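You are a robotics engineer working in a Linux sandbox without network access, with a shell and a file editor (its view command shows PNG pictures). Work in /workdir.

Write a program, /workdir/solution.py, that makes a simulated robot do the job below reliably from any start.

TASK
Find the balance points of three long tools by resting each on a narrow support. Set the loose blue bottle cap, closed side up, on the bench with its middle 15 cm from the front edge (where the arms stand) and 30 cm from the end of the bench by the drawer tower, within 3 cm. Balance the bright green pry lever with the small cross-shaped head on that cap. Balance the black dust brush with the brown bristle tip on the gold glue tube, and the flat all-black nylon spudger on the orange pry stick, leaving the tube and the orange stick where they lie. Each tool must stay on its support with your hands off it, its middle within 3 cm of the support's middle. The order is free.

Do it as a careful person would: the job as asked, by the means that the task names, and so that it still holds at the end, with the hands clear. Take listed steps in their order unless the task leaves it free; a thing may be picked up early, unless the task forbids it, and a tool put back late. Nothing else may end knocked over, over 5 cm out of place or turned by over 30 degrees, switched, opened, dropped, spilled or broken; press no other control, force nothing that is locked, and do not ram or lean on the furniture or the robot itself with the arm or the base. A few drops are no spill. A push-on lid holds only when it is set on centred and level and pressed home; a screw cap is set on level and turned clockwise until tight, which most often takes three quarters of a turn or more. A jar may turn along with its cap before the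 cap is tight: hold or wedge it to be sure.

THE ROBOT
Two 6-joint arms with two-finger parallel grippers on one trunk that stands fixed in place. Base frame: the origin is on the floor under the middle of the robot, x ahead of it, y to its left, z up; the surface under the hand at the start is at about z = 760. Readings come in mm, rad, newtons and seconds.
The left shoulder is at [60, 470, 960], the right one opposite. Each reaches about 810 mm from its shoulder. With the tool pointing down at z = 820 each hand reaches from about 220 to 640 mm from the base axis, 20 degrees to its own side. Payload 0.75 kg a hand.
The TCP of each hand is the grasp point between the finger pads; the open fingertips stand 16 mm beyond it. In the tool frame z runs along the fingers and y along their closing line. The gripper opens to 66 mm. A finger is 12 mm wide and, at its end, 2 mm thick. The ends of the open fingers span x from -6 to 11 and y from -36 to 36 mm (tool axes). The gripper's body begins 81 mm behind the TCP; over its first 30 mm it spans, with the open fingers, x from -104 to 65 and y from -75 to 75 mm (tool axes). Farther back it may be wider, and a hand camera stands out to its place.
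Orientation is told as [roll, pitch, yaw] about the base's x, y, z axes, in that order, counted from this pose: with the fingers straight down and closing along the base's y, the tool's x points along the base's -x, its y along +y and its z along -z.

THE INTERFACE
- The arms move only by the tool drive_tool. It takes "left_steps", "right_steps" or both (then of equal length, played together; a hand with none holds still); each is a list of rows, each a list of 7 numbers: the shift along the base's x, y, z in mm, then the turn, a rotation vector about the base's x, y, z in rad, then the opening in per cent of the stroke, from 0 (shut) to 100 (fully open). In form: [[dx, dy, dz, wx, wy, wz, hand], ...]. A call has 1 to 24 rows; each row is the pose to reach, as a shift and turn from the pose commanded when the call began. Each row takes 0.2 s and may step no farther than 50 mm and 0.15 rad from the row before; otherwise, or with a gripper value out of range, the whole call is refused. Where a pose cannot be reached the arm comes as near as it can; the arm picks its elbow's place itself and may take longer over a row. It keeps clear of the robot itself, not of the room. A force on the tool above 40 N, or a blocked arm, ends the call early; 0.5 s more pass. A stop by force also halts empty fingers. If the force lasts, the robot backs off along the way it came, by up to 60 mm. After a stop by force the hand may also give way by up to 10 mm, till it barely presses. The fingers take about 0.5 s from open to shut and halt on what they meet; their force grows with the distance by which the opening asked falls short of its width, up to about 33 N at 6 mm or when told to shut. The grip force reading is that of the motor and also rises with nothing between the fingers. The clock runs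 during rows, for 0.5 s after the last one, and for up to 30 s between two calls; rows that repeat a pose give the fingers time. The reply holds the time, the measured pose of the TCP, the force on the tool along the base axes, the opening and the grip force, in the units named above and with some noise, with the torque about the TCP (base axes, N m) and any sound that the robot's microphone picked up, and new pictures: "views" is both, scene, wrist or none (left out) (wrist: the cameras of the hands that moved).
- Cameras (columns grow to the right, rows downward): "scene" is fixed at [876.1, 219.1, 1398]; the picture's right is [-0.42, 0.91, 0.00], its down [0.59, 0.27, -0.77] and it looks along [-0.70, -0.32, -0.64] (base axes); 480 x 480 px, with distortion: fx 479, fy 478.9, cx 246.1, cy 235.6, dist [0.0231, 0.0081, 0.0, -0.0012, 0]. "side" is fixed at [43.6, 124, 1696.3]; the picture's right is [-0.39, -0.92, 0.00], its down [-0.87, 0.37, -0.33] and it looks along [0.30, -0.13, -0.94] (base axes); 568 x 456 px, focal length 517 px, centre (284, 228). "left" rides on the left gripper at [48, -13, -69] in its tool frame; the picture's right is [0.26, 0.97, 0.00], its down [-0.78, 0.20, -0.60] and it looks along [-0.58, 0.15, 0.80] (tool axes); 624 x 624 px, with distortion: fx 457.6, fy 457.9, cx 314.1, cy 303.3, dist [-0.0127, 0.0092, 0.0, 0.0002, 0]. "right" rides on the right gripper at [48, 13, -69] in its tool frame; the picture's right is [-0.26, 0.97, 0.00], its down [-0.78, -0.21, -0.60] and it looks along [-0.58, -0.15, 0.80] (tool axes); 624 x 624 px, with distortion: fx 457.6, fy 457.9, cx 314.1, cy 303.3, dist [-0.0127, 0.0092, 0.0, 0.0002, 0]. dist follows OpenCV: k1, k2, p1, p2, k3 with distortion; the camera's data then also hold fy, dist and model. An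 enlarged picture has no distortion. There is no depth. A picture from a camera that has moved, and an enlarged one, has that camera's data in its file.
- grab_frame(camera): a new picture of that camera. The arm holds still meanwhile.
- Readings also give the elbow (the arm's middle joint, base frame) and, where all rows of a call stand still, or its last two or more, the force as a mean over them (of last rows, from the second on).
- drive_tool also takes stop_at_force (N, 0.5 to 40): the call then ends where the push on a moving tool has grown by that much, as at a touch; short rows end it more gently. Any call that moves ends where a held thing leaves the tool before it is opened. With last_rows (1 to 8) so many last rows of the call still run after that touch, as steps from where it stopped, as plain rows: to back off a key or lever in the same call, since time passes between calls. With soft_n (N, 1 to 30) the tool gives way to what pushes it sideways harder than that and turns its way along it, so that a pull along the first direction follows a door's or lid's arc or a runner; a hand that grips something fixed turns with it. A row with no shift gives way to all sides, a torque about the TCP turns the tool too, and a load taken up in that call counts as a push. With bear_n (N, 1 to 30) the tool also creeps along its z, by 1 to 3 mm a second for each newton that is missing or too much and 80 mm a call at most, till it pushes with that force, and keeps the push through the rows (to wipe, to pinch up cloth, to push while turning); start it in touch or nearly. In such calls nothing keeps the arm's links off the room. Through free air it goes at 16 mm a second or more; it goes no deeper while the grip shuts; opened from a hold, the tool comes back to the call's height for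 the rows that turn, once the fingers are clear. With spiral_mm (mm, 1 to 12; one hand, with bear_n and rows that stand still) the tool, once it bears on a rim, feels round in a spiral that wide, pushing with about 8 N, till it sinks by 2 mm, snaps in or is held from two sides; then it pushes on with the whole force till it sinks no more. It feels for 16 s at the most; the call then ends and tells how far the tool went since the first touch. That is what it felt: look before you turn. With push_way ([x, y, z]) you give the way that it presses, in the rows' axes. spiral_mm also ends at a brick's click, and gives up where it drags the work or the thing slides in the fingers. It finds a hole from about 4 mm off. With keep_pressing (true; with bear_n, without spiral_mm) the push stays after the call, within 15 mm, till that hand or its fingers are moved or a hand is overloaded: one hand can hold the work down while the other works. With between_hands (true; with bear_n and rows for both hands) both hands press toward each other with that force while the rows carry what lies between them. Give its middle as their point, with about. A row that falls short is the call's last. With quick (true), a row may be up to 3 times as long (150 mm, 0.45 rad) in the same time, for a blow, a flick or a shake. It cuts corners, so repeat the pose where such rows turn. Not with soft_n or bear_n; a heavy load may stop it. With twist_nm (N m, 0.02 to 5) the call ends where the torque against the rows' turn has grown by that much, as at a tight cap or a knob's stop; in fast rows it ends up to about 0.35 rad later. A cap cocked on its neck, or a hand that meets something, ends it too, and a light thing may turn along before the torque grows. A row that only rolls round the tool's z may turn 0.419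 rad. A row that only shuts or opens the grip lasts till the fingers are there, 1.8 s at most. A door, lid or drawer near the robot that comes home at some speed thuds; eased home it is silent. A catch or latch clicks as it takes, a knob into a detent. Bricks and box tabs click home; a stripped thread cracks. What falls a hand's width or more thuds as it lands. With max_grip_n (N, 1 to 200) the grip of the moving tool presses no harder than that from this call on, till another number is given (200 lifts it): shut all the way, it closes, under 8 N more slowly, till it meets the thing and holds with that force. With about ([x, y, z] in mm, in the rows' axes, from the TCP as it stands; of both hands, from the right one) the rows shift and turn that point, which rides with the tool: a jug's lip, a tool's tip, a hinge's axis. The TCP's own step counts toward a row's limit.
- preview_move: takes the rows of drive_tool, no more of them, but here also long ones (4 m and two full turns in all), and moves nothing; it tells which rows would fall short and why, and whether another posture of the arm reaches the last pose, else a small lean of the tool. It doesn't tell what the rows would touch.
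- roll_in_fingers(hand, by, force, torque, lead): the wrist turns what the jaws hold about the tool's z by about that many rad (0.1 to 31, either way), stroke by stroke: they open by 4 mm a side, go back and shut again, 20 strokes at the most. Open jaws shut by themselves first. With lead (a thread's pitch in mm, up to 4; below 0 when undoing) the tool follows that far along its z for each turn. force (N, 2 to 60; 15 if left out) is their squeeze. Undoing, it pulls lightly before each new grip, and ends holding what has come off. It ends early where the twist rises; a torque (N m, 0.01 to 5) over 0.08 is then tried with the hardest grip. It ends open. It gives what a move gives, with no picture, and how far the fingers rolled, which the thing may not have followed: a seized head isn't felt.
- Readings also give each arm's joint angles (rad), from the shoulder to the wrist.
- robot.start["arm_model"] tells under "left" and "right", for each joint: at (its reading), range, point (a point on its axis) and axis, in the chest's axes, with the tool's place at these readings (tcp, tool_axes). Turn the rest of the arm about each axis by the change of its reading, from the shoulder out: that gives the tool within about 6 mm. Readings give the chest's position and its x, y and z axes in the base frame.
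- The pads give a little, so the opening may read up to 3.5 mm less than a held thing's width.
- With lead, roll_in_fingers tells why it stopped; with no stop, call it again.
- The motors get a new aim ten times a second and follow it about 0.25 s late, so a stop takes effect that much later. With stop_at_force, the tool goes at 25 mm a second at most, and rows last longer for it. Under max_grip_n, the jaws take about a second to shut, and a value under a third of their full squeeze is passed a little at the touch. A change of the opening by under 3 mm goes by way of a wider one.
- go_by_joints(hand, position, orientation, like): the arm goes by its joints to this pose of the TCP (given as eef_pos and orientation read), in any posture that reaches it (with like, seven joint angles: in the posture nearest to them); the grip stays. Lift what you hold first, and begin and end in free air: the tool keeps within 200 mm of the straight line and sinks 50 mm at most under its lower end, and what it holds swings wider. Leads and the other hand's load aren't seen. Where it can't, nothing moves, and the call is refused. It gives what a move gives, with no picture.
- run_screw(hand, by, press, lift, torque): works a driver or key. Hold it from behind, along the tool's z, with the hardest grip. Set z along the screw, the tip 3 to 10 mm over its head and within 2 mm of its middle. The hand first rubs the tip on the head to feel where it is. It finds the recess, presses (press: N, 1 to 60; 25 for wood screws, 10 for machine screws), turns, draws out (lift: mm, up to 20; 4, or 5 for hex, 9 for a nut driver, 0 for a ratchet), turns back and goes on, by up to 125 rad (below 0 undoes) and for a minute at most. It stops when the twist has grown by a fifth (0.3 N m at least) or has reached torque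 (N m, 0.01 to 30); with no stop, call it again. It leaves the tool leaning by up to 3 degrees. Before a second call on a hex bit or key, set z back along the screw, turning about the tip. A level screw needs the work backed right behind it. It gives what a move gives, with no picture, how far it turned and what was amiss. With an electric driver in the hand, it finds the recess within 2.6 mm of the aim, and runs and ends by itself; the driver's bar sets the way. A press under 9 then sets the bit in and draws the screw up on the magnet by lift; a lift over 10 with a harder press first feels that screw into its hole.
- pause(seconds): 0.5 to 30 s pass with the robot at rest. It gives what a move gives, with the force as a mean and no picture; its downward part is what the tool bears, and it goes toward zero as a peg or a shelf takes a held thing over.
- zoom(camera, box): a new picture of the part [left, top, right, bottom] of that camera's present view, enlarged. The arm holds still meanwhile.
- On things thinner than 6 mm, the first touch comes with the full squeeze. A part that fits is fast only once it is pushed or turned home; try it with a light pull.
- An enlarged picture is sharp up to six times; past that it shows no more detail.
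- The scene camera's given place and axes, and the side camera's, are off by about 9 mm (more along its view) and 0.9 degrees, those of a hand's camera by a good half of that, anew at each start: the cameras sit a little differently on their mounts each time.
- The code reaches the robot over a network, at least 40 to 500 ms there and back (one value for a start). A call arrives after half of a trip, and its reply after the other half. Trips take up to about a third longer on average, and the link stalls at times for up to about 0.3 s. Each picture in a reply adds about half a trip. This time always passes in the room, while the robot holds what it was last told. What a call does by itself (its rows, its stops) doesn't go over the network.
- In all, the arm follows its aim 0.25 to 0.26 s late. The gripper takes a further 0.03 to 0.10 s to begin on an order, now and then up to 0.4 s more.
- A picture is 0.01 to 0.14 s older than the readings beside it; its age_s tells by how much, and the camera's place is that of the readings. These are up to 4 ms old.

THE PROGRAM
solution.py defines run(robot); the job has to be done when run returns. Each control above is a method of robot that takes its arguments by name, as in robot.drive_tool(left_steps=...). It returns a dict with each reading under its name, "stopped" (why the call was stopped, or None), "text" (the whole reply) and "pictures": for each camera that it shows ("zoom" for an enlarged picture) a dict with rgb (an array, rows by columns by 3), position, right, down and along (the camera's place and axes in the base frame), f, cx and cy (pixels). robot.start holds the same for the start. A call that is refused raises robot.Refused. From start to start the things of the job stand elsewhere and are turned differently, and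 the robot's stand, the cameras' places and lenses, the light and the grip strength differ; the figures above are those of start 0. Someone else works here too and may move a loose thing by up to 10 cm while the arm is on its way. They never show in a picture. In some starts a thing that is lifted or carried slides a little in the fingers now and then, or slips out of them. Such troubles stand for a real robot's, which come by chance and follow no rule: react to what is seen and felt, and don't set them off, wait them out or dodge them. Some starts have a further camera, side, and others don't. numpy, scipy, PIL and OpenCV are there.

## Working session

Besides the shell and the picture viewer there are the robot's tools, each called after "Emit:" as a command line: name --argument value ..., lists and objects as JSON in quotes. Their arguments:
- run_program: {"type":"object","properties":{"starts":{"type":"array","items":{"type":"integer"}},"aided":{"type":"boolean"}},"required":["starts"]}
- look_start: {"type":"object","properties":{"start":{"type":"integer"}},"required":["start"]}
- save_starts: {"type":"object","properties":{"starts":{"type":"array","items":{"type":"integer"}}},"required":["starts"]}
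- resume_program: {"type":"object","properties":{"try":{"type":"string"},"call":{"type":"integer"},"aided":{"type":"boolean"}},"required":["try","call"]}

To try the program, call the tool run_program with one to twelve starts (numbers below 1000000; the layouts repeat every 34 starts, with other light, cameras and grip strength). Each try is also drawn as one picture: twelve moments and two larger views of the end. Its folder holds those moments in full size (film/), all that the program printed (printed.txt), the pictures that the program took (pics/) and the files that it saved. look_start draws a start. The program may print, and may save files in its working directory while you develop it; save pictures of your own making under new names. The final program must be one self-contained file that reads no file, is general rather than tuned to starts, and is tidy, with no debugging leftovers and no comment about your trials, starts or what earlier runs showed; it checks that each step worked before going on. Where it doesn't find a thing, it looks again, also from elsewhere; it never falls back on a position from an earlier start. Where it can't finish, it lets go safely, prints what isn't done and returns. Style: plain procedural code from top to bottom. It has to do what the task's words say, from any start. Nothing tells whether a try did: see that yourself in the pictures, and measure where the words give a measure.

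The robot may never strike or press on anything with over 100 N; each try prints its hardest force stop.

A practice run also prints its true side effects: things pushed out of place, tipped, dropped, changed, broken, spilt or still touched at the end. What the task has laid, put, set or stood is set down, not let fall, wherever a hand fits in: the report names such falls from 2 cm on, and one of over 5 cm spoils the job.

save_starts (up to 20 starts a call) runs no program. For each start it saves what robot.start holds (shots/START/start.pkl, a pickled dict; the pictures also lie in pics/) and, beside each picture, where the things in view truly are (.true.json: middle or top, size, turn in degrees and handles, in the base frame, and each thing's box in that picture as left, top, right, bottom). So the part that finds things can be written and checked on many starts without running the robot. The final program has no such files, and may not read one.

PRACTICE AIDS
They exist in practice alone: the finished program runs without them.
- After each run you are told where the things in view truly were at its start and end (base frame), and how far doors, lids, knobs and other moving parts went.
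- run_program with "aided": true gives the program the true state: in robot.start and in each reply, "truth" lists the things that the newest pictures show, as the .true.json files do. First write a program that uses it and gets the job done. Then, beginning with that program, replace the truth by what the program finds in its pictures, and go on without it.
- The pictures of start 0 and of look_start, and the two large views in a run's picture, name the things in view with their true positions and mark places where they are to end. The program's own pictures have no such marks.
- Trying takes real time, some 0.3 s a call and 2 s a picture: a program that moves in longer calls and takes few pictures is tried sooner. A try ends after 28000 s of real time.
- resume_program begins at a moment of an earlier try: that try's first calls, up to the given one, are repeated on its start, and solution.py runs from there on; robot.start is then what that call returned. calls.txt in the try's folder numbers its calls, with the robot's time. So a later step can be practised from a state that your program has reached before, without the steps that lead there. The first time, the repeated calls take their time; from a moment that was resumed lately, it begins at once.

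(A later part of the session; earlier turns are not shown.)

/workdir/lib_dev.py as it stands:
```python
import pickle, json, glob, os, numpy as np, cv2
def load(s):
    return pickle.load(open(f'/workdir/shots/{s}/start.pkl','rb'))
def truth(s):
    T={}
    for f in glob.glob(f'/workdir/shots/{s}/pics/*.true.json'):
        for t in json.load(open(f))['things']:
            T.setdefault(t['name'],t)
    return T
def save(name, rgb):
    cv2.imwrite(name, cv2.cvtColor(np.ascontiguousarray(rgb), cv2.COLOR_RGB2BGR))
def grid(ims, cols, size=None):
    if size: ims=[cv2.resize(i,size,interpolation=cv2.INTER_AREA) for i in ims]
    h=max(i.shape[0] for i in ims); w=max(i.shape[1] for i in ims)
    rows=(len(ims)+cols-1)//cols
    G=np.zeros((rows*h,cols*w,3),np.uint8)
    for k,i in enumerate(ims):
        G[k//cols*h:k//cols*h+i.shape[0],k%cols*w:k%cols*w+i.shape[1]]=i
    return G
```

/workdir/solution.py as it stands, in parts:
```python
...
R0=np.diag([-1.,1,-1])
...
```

View /workdir/v/a.png

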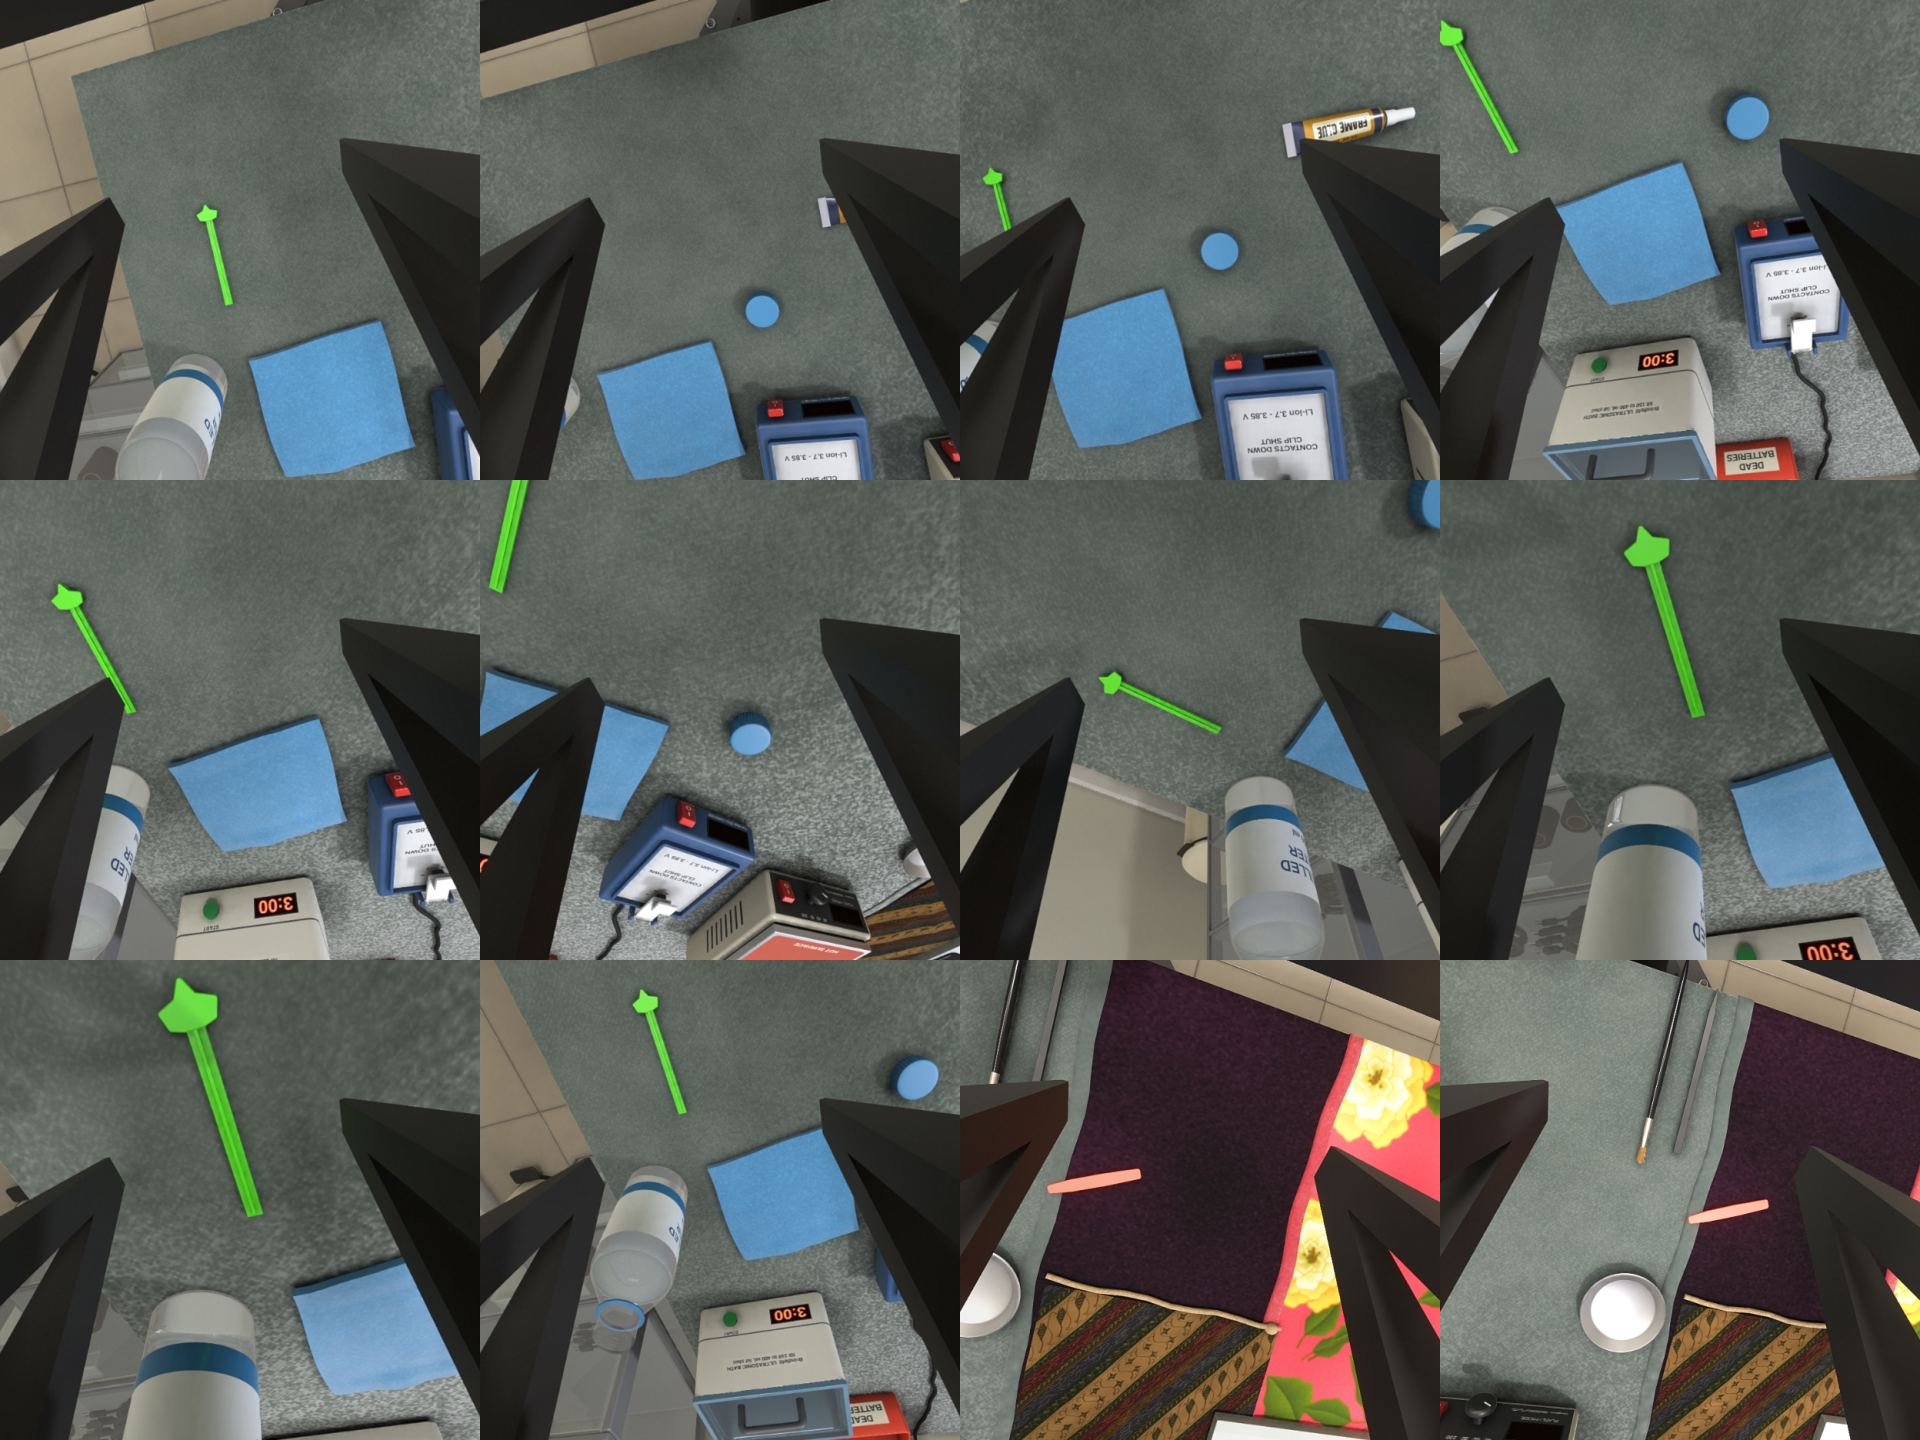

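View /workdir/v/b.png

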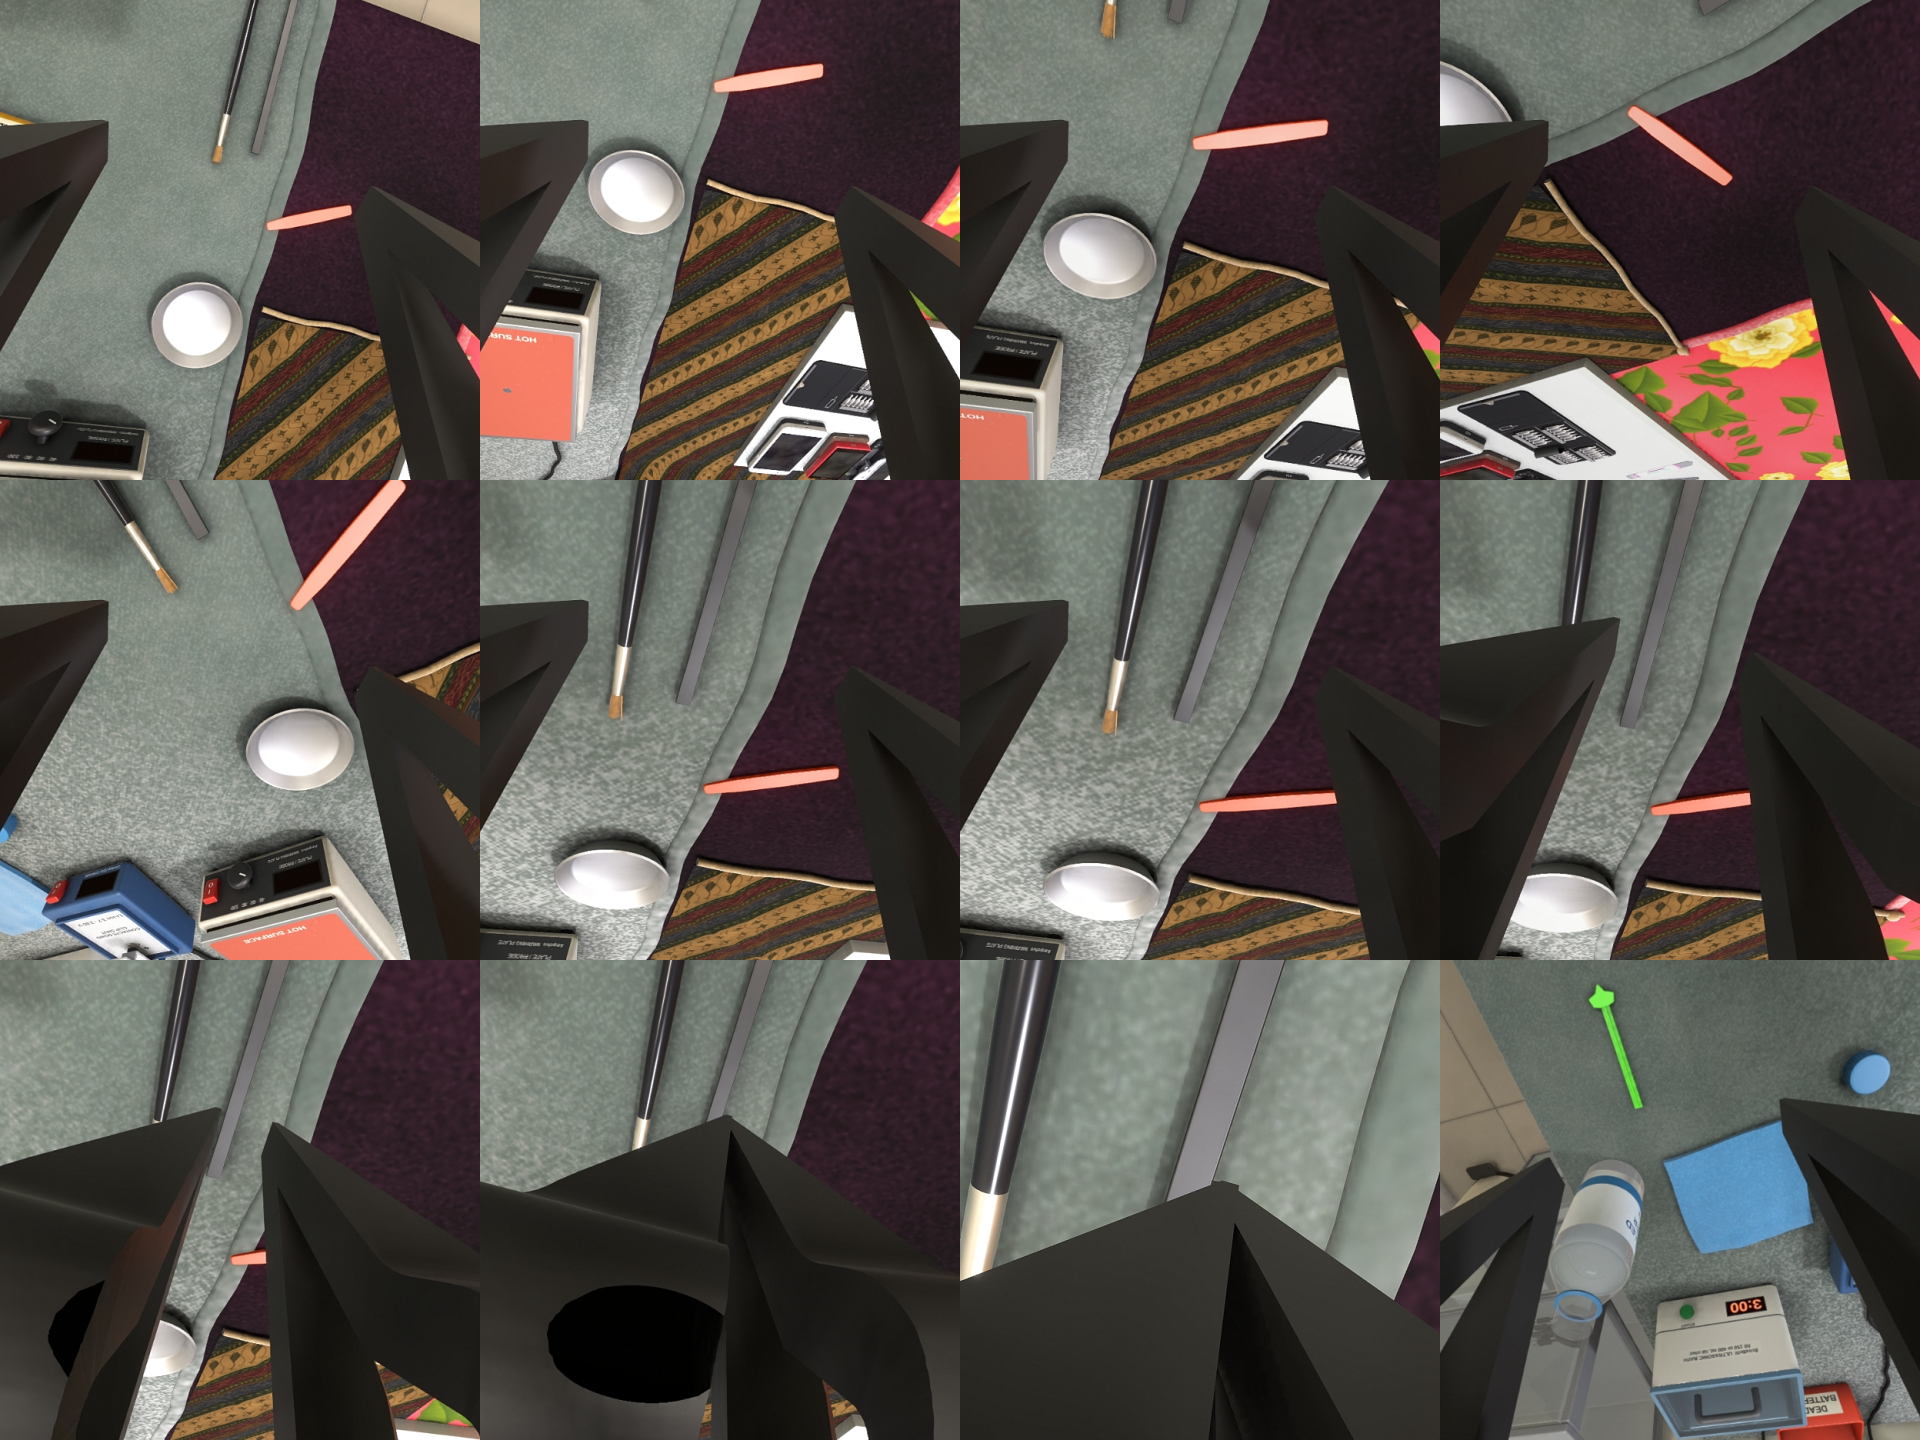

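```bash
cd /workdir; cat > vis0.py <<'E'
import numpy as np, cv2
from scipy.spatial.transform import Rotation as Rot
from scipy.optimize import least_squares
Z=760.
def view(p):
    K=np.array([[p['f'],0,p['cx']],[0,p.get('fy',p['f']),p['cy']],[0,0,1.]])
    rgb=p['rgb']
    if 'dist' in p: rgb=cv2.undistort(rgb,K,np.array(p['dist'],float))
    R=np.array([p['right'],p['down'],p['along']]).T
    u,_,vt=np.linalg.svd(R); R=u@vt
    return dict(rgb=rgb,K=K,R=R,t=np.array(p['position'],float),R0=R.copy(),t0=np.array(p['position'],float))
def project(v,P):
    c=(np.atleast_2d(P)-v['t'])@v['R']; q=c@v['K'].T
    return q[:,:2]/q[:,2:]
def ground(v,px,z=Z):
    px=np.atleast_2d(px)
    d=np.c_[px,np.ones(len(px))]@np.linalg.inv(v['K']).T@v['R'].T
    return v['t']+d*((z-v['t'][2])/d[:,2:])
def homog(v,o,res,z=Z):
    A=np.array([[0,res,o[0]-v['t'][0]],[res,0,o[1]-v['t'][1]],[0,0,z-v['t'][2]]])
    return v['K']@v['R'].T@A
def ortho(v,img,o,res,shape,z=Z,fl=cv2.INTER_LINEAR):
    return cv2.warpPerspective(img,homog(v,o,res,z),(shape[1],shape[0]),flags=fl|cv2.WARP_INVERSE_MAP)
E
python3 -c "
from lib_dev import *
from vis0 import *
L=pickle.load(open('runs/003_start0/log.pkl','rb'))
V=[view(p) for tag,r in L[1:] for c,p in r['pictures'].items()]
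ims=[]
for i in (0,1,4,7,8,9, 10,11,14,16,17,18):
    o=(280,-420) if i<10 else (250,50)
    g=cv2.cvtColor(V[i]['rgb'],cv2.COLOR_RGB2GRAY).astype(np.float32)
    G=np.log(ortho(V[i],g,o,.5,(400,400))+10)
    h=cv2.GaussianBlur(G,(0,0),1.2)-cv2.GaussianBlur(G,(0,0),6)
    ims.append(np.dstack([np.clip(128+h*1500,0,255).astype(np.uint8)]*3))
save('v/a.png',grid(ims,4))
"
```

```text
(no output)
```

View /workdir/v/a.png

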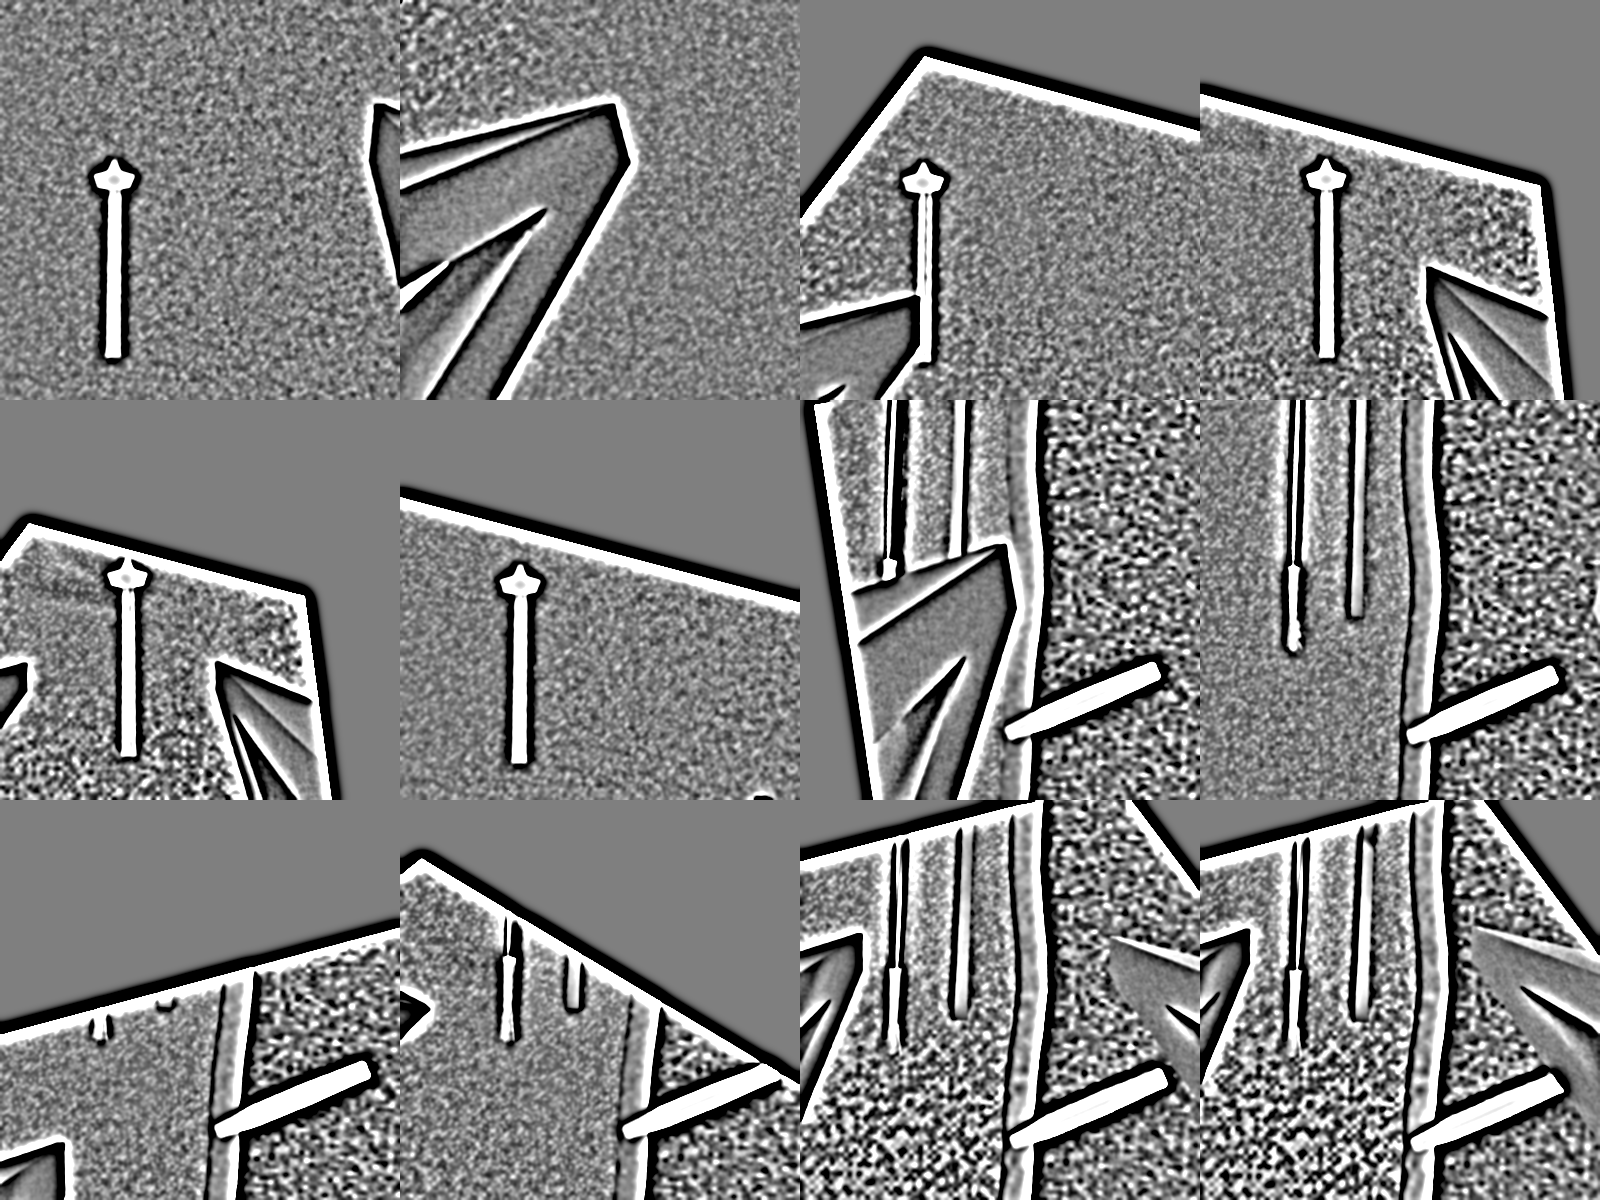

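```bash
cd /workdir; cat >> vis0.py <<'E'
def grain(v,o,res,shape,sig):
    g=v.setdefault('gray',np.log(cv2.cvtColor(v['rgb'],cv2.COLOR_RGB2GRAY).astype(np.float32)+12))
    G=ortho(v,g,o,res,shape)
    ok=ortho(v,v['free'],o,res,shape,fl=cv2.INTER_NEAREST)
    h=cv2.GaussianBlur(G,(0,0),sig)-cv2.GaussianBlur(G,(0,0),sig*3)
    h/=np.sqrt(cv2.GaussianBlur(h*h,(0,0),sig*4))+1e-3
    ok=cv2.erode(ok,np.ones((5,5),np.uint8))
    return h*ok,ok
def fingers(hand,width):
    m=np.ones((624,624),np.uint8)
    if hand=='right':
        P=[[(0,345),(140,250),(168,290),(130,480),(95,624),(0,624)],[(438,175),(624,195),(624,624),(590,624),(438,225)]]
    else:
        P=[[(0,152),(146,150),(146,215),(0,470)],[(482,236),(624,320),(624,624),(520,624),(462,280)]]
    for p in P: cv2.fillPoly(m,[np.array(p,np.int32)],0)
    m[:4]=0;m[-4:]=0;m[:,:4]=0;m[:,-4:]=0
    return m
def match(a,b,search,res=.6,half=16,step=20):
    def foot(v):
        u=np.array([(x,y) for x in (0,312,624) for y in (0,200,400)],float)
        return ground(v,u)[:,:2]
    A,B=foot(a),foot(b)
    lo=np.maximum(A.min(0),B.min(0)); hi=np.minimum(A.max(0),B.max(0))
    lo=np.maximum(lo,(200,-600)); hi=np.minimum(hi,(600,600))
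    if (hi-lo).min()<40: return np.zeros((0,2)),np.zeros((0,2)),np.zeros(0)
    shape=((hi-lo)/res).astype(int)
    ha,ma=grain(a,lo,res,shape,1.2); hb,mb=grain(b,lo,res,shape,1.2)
    s=int(search/res)
    hb=cv2.copyMakeBorder(hb,s,s,s,s,cv2.BORDER_CONSTANT,value=0)
    pa=[];pb=[];sc=[]
    for i in range(half,shape[0]-half,step):
        for j in range(half,shape[1]-half,step):
            if not ma[i-half:i+half+1,j-half:j+half+1].all() or not mb[i,j]: continue
            c=cv2.matchTemplate(hb[i-half:i+half+1+2*s,j-half:j+half+1+2*s],ha[i-half:i+half+1,j-half:j+half+1],cv2.TM_CCORR_NORMED)
            _,m,_,(x,y)=cv2.minMaxLoc(c)
            if m<.4 or not(0<x<2*s and 0<y<2*s): continue
            dx=.5*(c[y,x-1]-c[y,x+1])/(c[y,x-1]-2*m+c[y,x+1]); dy=.5*(c[y-1,x]-c[y+1,x])/(c[y-1,x]-2*m+c[y+1,x])
            pa.append((i,j)); pb.append((i+y+dy-s,j+x+dx-s)); sc.append(m)
    if len(pa)<12: return np.zeros((0,2)),np.zeros((0,2)),np.zeros(0)
    pa=np.array(pa)*res+lo; pb=np.array(pb)*res+lo
    H,inl=cv2.findHomography(pa,pb,cv2.RANSAC,0.6)
    inl=inl.ravel()>0
    f=lambda v,p: project(v,np.c_[p,np.full(len(p),Z)])
    print('  ',len(pa),inl.sum(),np.median(np.array(sc)[inl]).round(2),np.median(pb[inl]-pa[inl],0).round(1),end='')
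    return f(a,pa[inl]),f(b,pb[inl]),np.array(sc)[inl]
def adjust(V,M,anchors=()):
    def setx(x):
        for v,d in zip(V,x.reshape(-1,6)):
            v['t']=v['t0']+d[:3]; v['R']=Rot.from_rotvec(d[3:]/200).as_matrix()@v['R0']
    def f(x):
        setx(x); r=[x/ (8 if not anchors else 100)]
        for i,j,pa,pb in M:
            r.append(((ground(V[i],pa)-ground(V[j],pb))[:,:2]/.3*(300/(V[i]['t'][2]+V[j]['t'][2]-2*Z))).ravel())
        for i,px,P in anchors: r.append((ground(V[i],px,P[2])[0,:2]-P[:2])/.5)
        return np.concatenate(r)
    x0=np.concatenate([np.r_[v['t']-v['t0'],Rot.from_matrix(v['R']@v['R0'].T).as_rotvec()*200] for v in V])
    s=least_squares(f,x0,loss='soft_l1'); setx(s.x)
    print('rms',np.sqrt(np.mean(s.fun**2))*.3)
    return s.x.reshape(-1,6)
E
cat > t1.py <<'E'
from lib_dev import *
from vis0 import *
import time
np.set_printoptions(precision=2,suppress=True,linewidth=160)
L=pickle.load(open('runs/003_start0/log.pkl','rb'))
V=[]
for tag,r in L[1:20]:
    for c,p in r['pictures'].items():
        v=view(p); v['free']=fingers(c,66); v['r']=r; v['hand']=c; V.append(v)
for W in (V[:10],V[10:]):
  for search in (15,3):
    M=[]; t=time.time()
    for i in range(len(W)):
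        for j in range(i):
            pa,pb,sc=match(W[i],W[j],search)
            if len(pa)>=15: M.append((i,j,pa,pb))
            if len(pa): print(' ',i,j, end=';')
    print(time.time()-t)
    x=adjust(W,M); x[:,3:]*=57.3/200
    print(x)
E
python3 t1.py
```

```text
   274 259 0.73 [ 1.1 -4.8]  1 0;   156 145 0.67 [ 1.3 -7.8]  2 0;   348 336 0.87 [ 0.4 -2.5]  2 1;   119 99 0.77 [-2.  -5.7]  3 0;   166 155 0.89 [-2.1 -3. ]  3 1;   201 155 0.86 [-3.6 -0.9]  3 2;   132 118 0.75 [-0.7 -6.5]  4 0;   157 155 0.77 [-0.8 -3.6]  4 1;   190 140 0.66 [-2.1 -0.5]  4 2;   249 160 0.75 [ 1.2 -0.8]  4 3;   105 105 0.87 [-3.6 -8.5]  5 0;   195 194 0.69 [-3.1 -5.1]  5 1;   212 189 0.61 [-3.8 -2.9]  5 2;   259 207 0.73 [-1.  -2.6]  5 3;   184 168 0.91 [-2.8 -1.9]  5 4;   142 106 0.71 [ 2.9 -7.2]  6 0;   153 153 0.89 [ 2.2 -4.2]  6 1;   147 143 0.8 [ 1.  -1.1]  6 2;   175 161 0.88 [ 4.3 -1.3]  6 3;   216 194 0.88 [ 3.4 -0.6]  6 4;   118 108 0.76 [6.2 1.2]  6 5;   123 118 0.72 [ 0.9 -6.3]  7 0;   19 8 0.7 [-4.8 -8.2]  7 2;   86 47 0.51 [ 2.7 -1.9]  7 3;   97 59 0.72 [ 2.6 -0.5]  7 4;   55 44 0.88 [5.3 2.2]  7 5;   124 77 0.59 [-1.1 -0.7]  7 6;   75 72 0.62 [ 1.8 -7.3]  8 0;   63 38 0.5 [ 3.5 -2.9]  8 3;   64 52 0.64 [ 3.3 -1.1]  8 4;   39 31 0.85 [6.2 1.4]  8 5;   80 57 0.61 [-0.2 -1.7]  8 6;   99 99 0.94 [ 0.8 -1. ]  8 7;   189 186 0.94 [-2.5 -3. ]  9 0;   110 102 0.72 [-2.6 -0. ]  9 1;   117 74 0.72 [-3.9  2.8]  9 2;   251 173 0.8 [-0.6  2.6]  9 3;   221 140 0.75 [-1.8  3.5]  9 4;   150 130 0.89 [0.9 5.5]  9 5;   201 119 0.66 [-5.3  4.1]  9 6;   198 160 0.75 [-3.5  3.4]  9 7;   125 116 0.61 [-4.4  4.3]  9 8;1.0964856147766113
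rms 0.08701139024173728
[[ 1.5   1.36  0.18  1.38  1.18  0.24]
 [ 2.28 -1.9   0.33  1.09  1.34  0.52]
 [ 1.25 -2.99  0.69  1.13  1.25  0.76]
 [-0.69 -0.63 -0.45  0.65  1.39  0.29]
 [-0.6   0.61  0.67  0.55  1.21 -0.1 ]
 [-4.19 -1.2   0.05  0.59  1.06 -0.1 ]
 [ 3.01 -0.69  0.03  0.62  1.3  -0.14]
 [-1.06  1.85  1.55  0.85  1.06 -0.31]
 [-1.29  1.81  1.99  0.74  1.05 -0.39]
 [-0.39  1.68 -0.48  0.87  1.37  0.17]]
   280 273 0.73 [ 0. -0.]  1 0;   164 154 0.68 [0. 0.]  2 0;   349 347 0.89 [0. 0.]  2 1;   121 107 0.78 [-0. -0.]  3 0;   163 153 0.91 [ 0. -0.]  3 1;   188 150 0.88 [-0. -0.]  3 2;   133 125 0.75 [ 0. -0.]  4 0;   138 138 0.79 [-0. -0.]  4 1;   146 133 0.68 [0. 0.]  4 2;   246 157 0.77 [ 0. -0.]  4 3;   118 118 0.88 [ 0. -0.]  5 0;   195 195 0.71 [0. 0.]  5 1;   195 191 0.63 [0. 0.]  5 2;   236 206 0.75 [-0.  0.]  5 3;   192 167 0.92 [-0.  0.]  5 4;   132 112 0.71 [-0. -0.]  6 0;   134 134 0.92 [-0. -0.]  6 1;   141 139 0.84 [-0.  0.]  6 2;   168 159 0.89 [0. 0.]  6 3;   204 192 0.9 [ 0. -0.]  6 4;   117 107 0.78 [-0. -0.]  6 5;   116 114 0.78 [0.  0.1]  7 0;   13 13 0.49 [-0.  0.]  7 1;   70 51 0.51 [-0.   0.1]  7 3;   96 67 0.69 [-0.  0.]  7 4;   53 45 0.89 [-0.   0.1]  7 5;   101 82 0.57 [-0.  0.]  7 6;   76 75 0.67 [0. 0.]  8 0;   63 41 0.51 [-0. -0.]  8 3;   66 53 0.66 [-0.  0.]  8 4;   39 35 0.86 [0. 0.]  8 5;   70 53 0.62 [-0. -0.]  8 6;   100 99 0.97 [-0. -0.]  8 7;   201 200 0.95 [0. 0.]  9 0;   99 99 0.77 [-0.  0.]  9 1;   101 76 0.74 [-0.  0.]  9 2;   235 161 0.86 [-0. -0.]  9 3;   231 141 0.87 [ 0.  -0.1]  9 4;   150 138 0.88 [-0.  0.]  9 5;   163 118 0.7 [0.  0.1]  9 6;   177 163 0.75 [-0. -0.]  9 7;   124 117 0.65 [-0.  0.]  9 8;2.113711357116699
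rms 0.11190026957046838
[[ 1.83  1.08  0.13  1.45  1.2   0.78]
 [ 1.43 -1.84  0.37  1.08  1.39  1.06]
 [ 0.44 -2.31  0.64  1.13  1.31  1.3 ]
 [-1.05 -0.46 -0.38  0.68  1.46  0.84]
 [-0.17  0.37  0.97  0.57  1.38  0.45]
 [-3.71 -1.43  0.09  0.62  1.13  0.45]
 [ 2.88 -0.56  0.06  0.61  1.38  0.38]
 [-0.26  1.75  1.52  0.89  1.1   0.21]
 [-0.5   1.89  2.01  0.75  1.09  0.13]
 [-1.02  1.48 -0.79  0.92  1.19  0.68]]
   315 274 0.94 [-2.5  2.5]  1 0;   268 231 0.95 [-3.6  3.3]  2 0;   477 458 0.95 [-1.   0.7]  2 1;   182 174 0.95 [ 0.1 -3.6]  3 0;   187 179 0.94 [ 2.7 -4.9]  3 1;   222 195 0.93 [ 3.4 -5.1]  3 2;   130 107 0.94 [ 1.  -3.6]  4 0;   176 160 0.93 [ 3.4 -4.6]  4 1;   213 144 0.91 [ 4.5 -5. ]  4 2;   315 229 0.95 [0.2 0.4]  4 3;   273 259 0.94 [-2.9  0.2]  5 0;   208 201 0.94 [-0.3 -2.2]  5 1;   198 172 0.94 [ 0.9 -2.6]  5 2;   299 282 0.94 [-3.1  3.7]  5 3;   247 234 0.94 [-3.3  3.3]  5 4;   71 62 0.95 [ 0.4 -8. ]  6 0;   204 182 0.77 [ 3.8 -8.4]  6 1;   224 168 0.75 [ 4.8 -9. ]  6 2;   221 165 0.87 [-0.2 -3.6]  6 3;   215 168 0.93 [-0.6 -4.5]  6 4;   110 102 0.94 [ 2.7 -7.6]  6 5;   89 53 0.95 [ 0.2 -1.8]  7 0;   145 112 0.87 [ 2.6 -2.8]  7 1;   131 96 0.88 [ 3.8 -3.6]  7 2;   70 53 0.66 [-2.3  3.3]  7 3;   85 63 0.74 [-2.8  3.1]  7 4;   101 78 0.93 [ 1.  -0.6]  7 5;   97 65 0.65 [-2.2  7.7]  7 6;   68 27 0.95 [-1.1 -1.8]  8 0;   113 90 0.81 [ 2.3 -2.8]  8 1;   108 69 0.81 [ 3.7 -3.7]  8 2;   41 26 0.65 [-3.3  3. ]  8 3;   71 53 0.7 [-3.8  3. ]  8 4;   57 39 0.77 [ 0.  -0.9]  8 5;   92 62 0.63 [-3.3  7.5]  8 6;   143 139 0.97 [-0.7 -0.3]  8 7;0.8958840370178223
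rms 0.0926309312700864
[[ 2.12  0.17  1.39  1.12  0.75 -0.28]
 [-2.4  -1.08  1.26  1.43  0.56 -0.51]
 [-2.63 -1.98 -0.11  1.72  0.71 -0.66]
 [ 0.28 -1.11  0.58  0.59  0.36  0.27]
 [ 2.14 -0.05 -0.24  0.57  0.69  0.47]
 [-0.42  2.06 -0.93  0.92  0.85  0.46]
 [ 1.19 -3.26 -0.08  0.23  0.67  0.42]
 [-0.17  2.6  -1.89  0.81  0.34  0.56]
 [-0.18  2.67 -2.24  0.74  0.39  0.64]]
   313 290 0.97 [-0.  0.]  1 0;   277 258 0.97 [0. 0.]  2 0;   475 461 0.97 [-0.  0.]  2 1;   182 175 0.96 [0. 0.]  3 0;   191 185 0.96 [ 0. -0.]  3 1;   201 190 0.96 [-0. -0.]  3 2;   116 102 0.96 [0.1 0. ]  4 0;   165 160 0.95 [ 0. -0.]  4 1;   179 157 0.94 [ 0.1 -0. ]  4 2;   287 230 0.96 [-0. -0.]  4 3;   284 269 0.95 [0.  0.1]  5 0;   203 202 0.97 [ 0. -0.]  5 1;   200 182 0.97 [0. 0.]  5 2;   294 279 0.95 [-0.  0.]  5 3;   244 239 0.96 [-0.  0.]  5 4;   66 64 0.97 [ 0. -0.]  6 0;   181 170 0.81 [ 0. -0.]  6 1;   191 167 0.75 [ 0. -0.]  6 2;   185 165 0.89 [0. 0.]  6 3;   198 160 0.96 [ 0. -0.]  6 4;   105 101 0.94 [-0. -0.]  6 5;   70 55 0.96 [0. 0.]  7 0;   133 118 0.88 [0. 0.]  7 1;   122 106 0.89 [0. 0.]  7 2;   51 39 0.56 [0. 0.]  7 3;   83 65 0.75 [-0. -0.]  7 4;   96 79 0.95 [-0. -0.]  7 5;   87 66 0.68 [0. 0.]  7 6;   41 28 0.91 [ 0.  -0.1]  8 0;   93 82 0.82 [ 0. -0.]  8 1;   83 73 0.82 [ 0. -0.]  8 2;   36 29 0.62 [0.1 0.1]  8 3;   73 63 0.7 [0. 0.]  8 4;   53 46 0.82 [-0.  0.]  8 5;   66 52 0.58 [ 0. -0.]  8 6;   126 124 0.99 [-0.  0.]  8 7;1.857177734375
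rms 0.08844648999889156
[[ 2.11  0.17  1.4   1.12  0.74 -0.27]
 [-2.38 -1.09  1.25  1.43  0.55 -0.51]
 [-2.65 -2.   -0.09  1.72  0.7  -0.66]
 [ 0.24 -1.08  0.6   0.58  0.35  0.27]
 [ 2.14 -0.06 -0.27  0.58  0.68  0.48]
 [-0.33  2.02 -0.96  0.93  0.86  0.46]
 [ 1.16 -3.3  -0.07  0.24  0.66  0.42]
 [-0.19  2.64 -1.92  0.8   0.32  0.55]
 [-0.17  2.71 -2.2   0.72  0.39  0.64]]
```

```bash
cd /workdir; cat > solution.py <<'E'
import numpy as np, pickle, os, sys
from scipy.spatial.transform import Rotation as Rot
LOG=[]
S={}
def call(robot,name,tag,**a):
    r=getattr(robot,name)(**a)
    if 'time_s' in r: S['r']=r
    LOG.append((tag,name,a,{k:v for k,v in r.items() if k!='text'}))
    return r
def pose(h):
    r=S['r']; return np.array(r[h+'_eef_pos']), Rot.from_euler('xyz',r[h+'_orientation'])
def move(robot,h,p,rpy,g=100,views=None,step=40,**k):
    p0,r0=pose(h); d=np.array(p,float)-p0; w=(Rot.from_euler('xyz',rpy)*r0.inv()).as_rotvec()
    n=int(max(1,np.ceil(np.linalg.norm(d)/step),np.ceil(np.linalg.norm(w)/0.12)))
    rows=[list(d*(i+1)/n)+list(w*(i+1)/n)+[g] for i in range(n)]
    a={h+'_steps':rows}; a.update(k)
    if views: a['views']=views
    return call(robot,'drive_tool','move',**a)
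def step(robot,h,d,g,tag,**k):
    return call(robot,'drive_tool',tag,**{h+'_steps':[list(d)+[g]]},**k)
def run(robot):
    S['r']=robot.start; LOG.append(('start','',{},dict(robot.start)))
    h='right'
    move(robot,h,(380,-250,950),(0,0.4,0),views='wrist')
    move(robot,h,(380,-200,900),(0,0.2,0),views='wrist')
    move(robot,h,(380,-230,840),(0,0,0),views='wrist')
    for ax,sz in ((2,3),(0,3),(1,3),(3,.015),(4,.015),(5,.015)):
        for sg,n in ((1,8),(-1,12),(1,4)):
            for i in range(n):
                d=np.zeros(6); d[ax]=sg*sz
                step(robot,h,d,100,f'ax{ax}')
    call(robot,'pause','pause',seconds=3)
    move(robot,h,(380,-230,815),(0,0,0),views='wrist',g=30)
    for i in range(30):
        r=step(robot,h,(0,0,-2.5,0,0,0),30,'down',views='wrist' if i%2==0 else 'none')
        if r['stopped']: break
    for i in range(14):
        r=step(robot,h,(0,0,2.5,0,0,0),30,'up',views='wrist' if i%2==0 else 'none')
    pickle.dump(LOG,open('log.pkl','wb'))
E
cat > kin0.py <<'E'
import numpy as np
from scipy.spatial.transform import Rotation as Rot
R0=np.diag([-1.,1,-1])
class Arm:
    def __init__(s,start,h):
        m=start['arm_model'][h]; k=[0,1,3,4,5,6]; s.k=k
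        C=np.array(start['chest axes']).T; c=np.array(start['chest position'])
        s.at=np.array(m['at'])[k]; s.pt=np.array(m['point'])[k]@C.T+c; s.ax=np.array(m['axis'])[k]@C.T
        s.ax/=np.linalg.norm(s.ax,axis=1)[:,None]
        s.p=C@np.array(m['tcp'])+c; s.R=Rot.from_matrix(C@np.array(m['tool_axes']).T).as_matrix()
    def fk(s,q):
        R=np.eye(3); t=np.zeros(3); A=[];P=[]
        for i in range(6):
            A.append(R@s.ax[i]); P.append(R@s.pt[i]+t)
            Q=Rot.from_rotvec(s.ax[i]*(q[i]-s.at[i])).as_matrix()
            t=t+R@(s.pt[i]-Q@s.pt[i]); R=R@Q
        p=R@s.p+t; A=np.array(A)
        return p,R@s.R,np.vstack([np.cross(A,p-np.array(P)).T,A.T])
    def ik(s,p,R,q):
        q=np.array(q,float)
        for _ in range(30):
            a,B,J=s.fk(q); e=np.r_[p-a,Rot.from_matrix(R@B.T).as_rotvec()]
            d=np.linalg.solve(J,e); q+=d*min(1,.3/max(np.abs(d).max(),1e-9))
            if np.abs(d).max()<1e-7: break
        return q
def rpose(r,h):
    return np.array(r[h+'_eef_pos']), Rot.from_euler('xyz',r[h+'_orientation']).as_matrix()@R0
E
```

```text
(no output)
```

Emit:
run_program --starts '[1]'

```text
start 1: the program ran to its end; ended at 164 s after 187 calls; force stops 1, the hardest at 45 N; side effects: none; picture: runs/004_start1/film.png
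truly, at the start (base frame, mm): bottle cap middle [470.0, -210.0, 768.0], turned -90.0 degrees; repair bench top [410.0, 310.0, 760.0], turned -90.0 degrees; pry lever middle [422.0, -325.0, 762.0], turned -90.0 degrees; dust brush middle [431.0, -16.0, 764.0], turned -90.0 degrees; glue tube middle [391.0, -93.0, 769.0], turned 0.0 degrees; nylon spudger middle [308.0, 132.0, 762.0], turned -90.0 degrees; pry stick middle [312.0, 256.0, 761.0], turned 81.0 degrees; glue cap middle [391.0, -52.0, 769.0], turned 0.0 degrees; charger switch middle [564.0, -216.0, 783.0], turned to -12.0 degrees (shut -12.0, open 12.0); screw dish middle [515.0, 75.0, 767.0], turned -90.0 degrees; screen cloth middle [569.0, -327.0, 763.0], its own corners [[496.0, -268.0, 763.0], [511.0, -395.0, 765.0], [639.0, -385.0, 763.0], [623.0, -258.0, 763.0]], 100% lying open; battery charger middle [640.0, -190.0, 787.0], turned -93.0 degrees; warming plate switch middle [622.0, -65.0, 791.0], turned to -12.0 degrees (shut -12.0, open 12.0); battery clip middle [672.0, -192.0, 813.0], turned to -0.0 degrees (shut 0.0, open 100.0); water bottle middle [562.0, -453.0, 844.0], turned 162.0 degrees; temperature dial middle [613.0, -28.0, 790.0], turned to 0.0 degrees (shut 0.0, open 120.0)
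truly, at the end (base frame, mm): bottle cap middle [470.0, -210.0, 768.0], turned -90.0 degrees; repair bench top [410.0, 310.0, 760.0], turned -90.0 degrees; pry lever middle [422.0, -325.0, 762.0], turned -90.0 degrees; dust brush middle [431.0, -16.0, 764.0], turned -90.0 degrees; glue tube middle [391.0, -93.0, 769.0], turned 0.0 degrees; nylon spudger middle [308.0, 132.0, 762.0], turned -90.0 degrees; pry stick middle [312.0, 256.0, 761.0], turned 81.0 degrees; glue cap middle [391.0, -52.0, 769.0], turned 0.0 degrees; charger switch middle [564.0, -216.0, 783.0], turned to -12.0 degrees (shut -12.0, open 12.0); screen cloth middle [569.0, -327.0, 763.0], its own corners [[496.0, -268.0, 763.0], [511.0, -395.0, 765.0], [639.0, -385.0, 763.0], [623.0, -258.0, 763.0]], 100% lying open; battery charger middle [640.0, -190.0, 787.0], turned -93.0 degrees; water bottle middle [562.0, -453.0, 844.0], turned 162.0 degrees; warming plate switch middle [622.0, -65.0, 791.0], turned to -12.0 degrees (shut -12.0, open 12.0); battery clip middle [672.0, -192.0, 813.0], turned to -0.0 degrees (shut 0.0, open 100.0); temperature dial middle [613.0, -28.0, 790.0], turned to 0.0 degrees (shut 0.0, open 120.0); screw dish middle [515.0, 75.0, 767.0], turned -90.0 degrees
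truly, parts that move: charger switch turns from -12 (shut) to 12 (open) degrees: -12 at the start, -12 to -12 on the way, -12 at the end; warming plate switch turns from -12 (shut) to 12 (open) degrees: -12 at the start, -12 to -12 on the way, -12 at the end; battery clip turns from 0 (shut) to 100 (open) degrees: -0 at the start, -0 to -0 on the way, -0 at the end; temperature dial turns from 0 (shut) to 120 (open) degrees: 0 at the start, 0 to 0 on the way, 0 at the end
```

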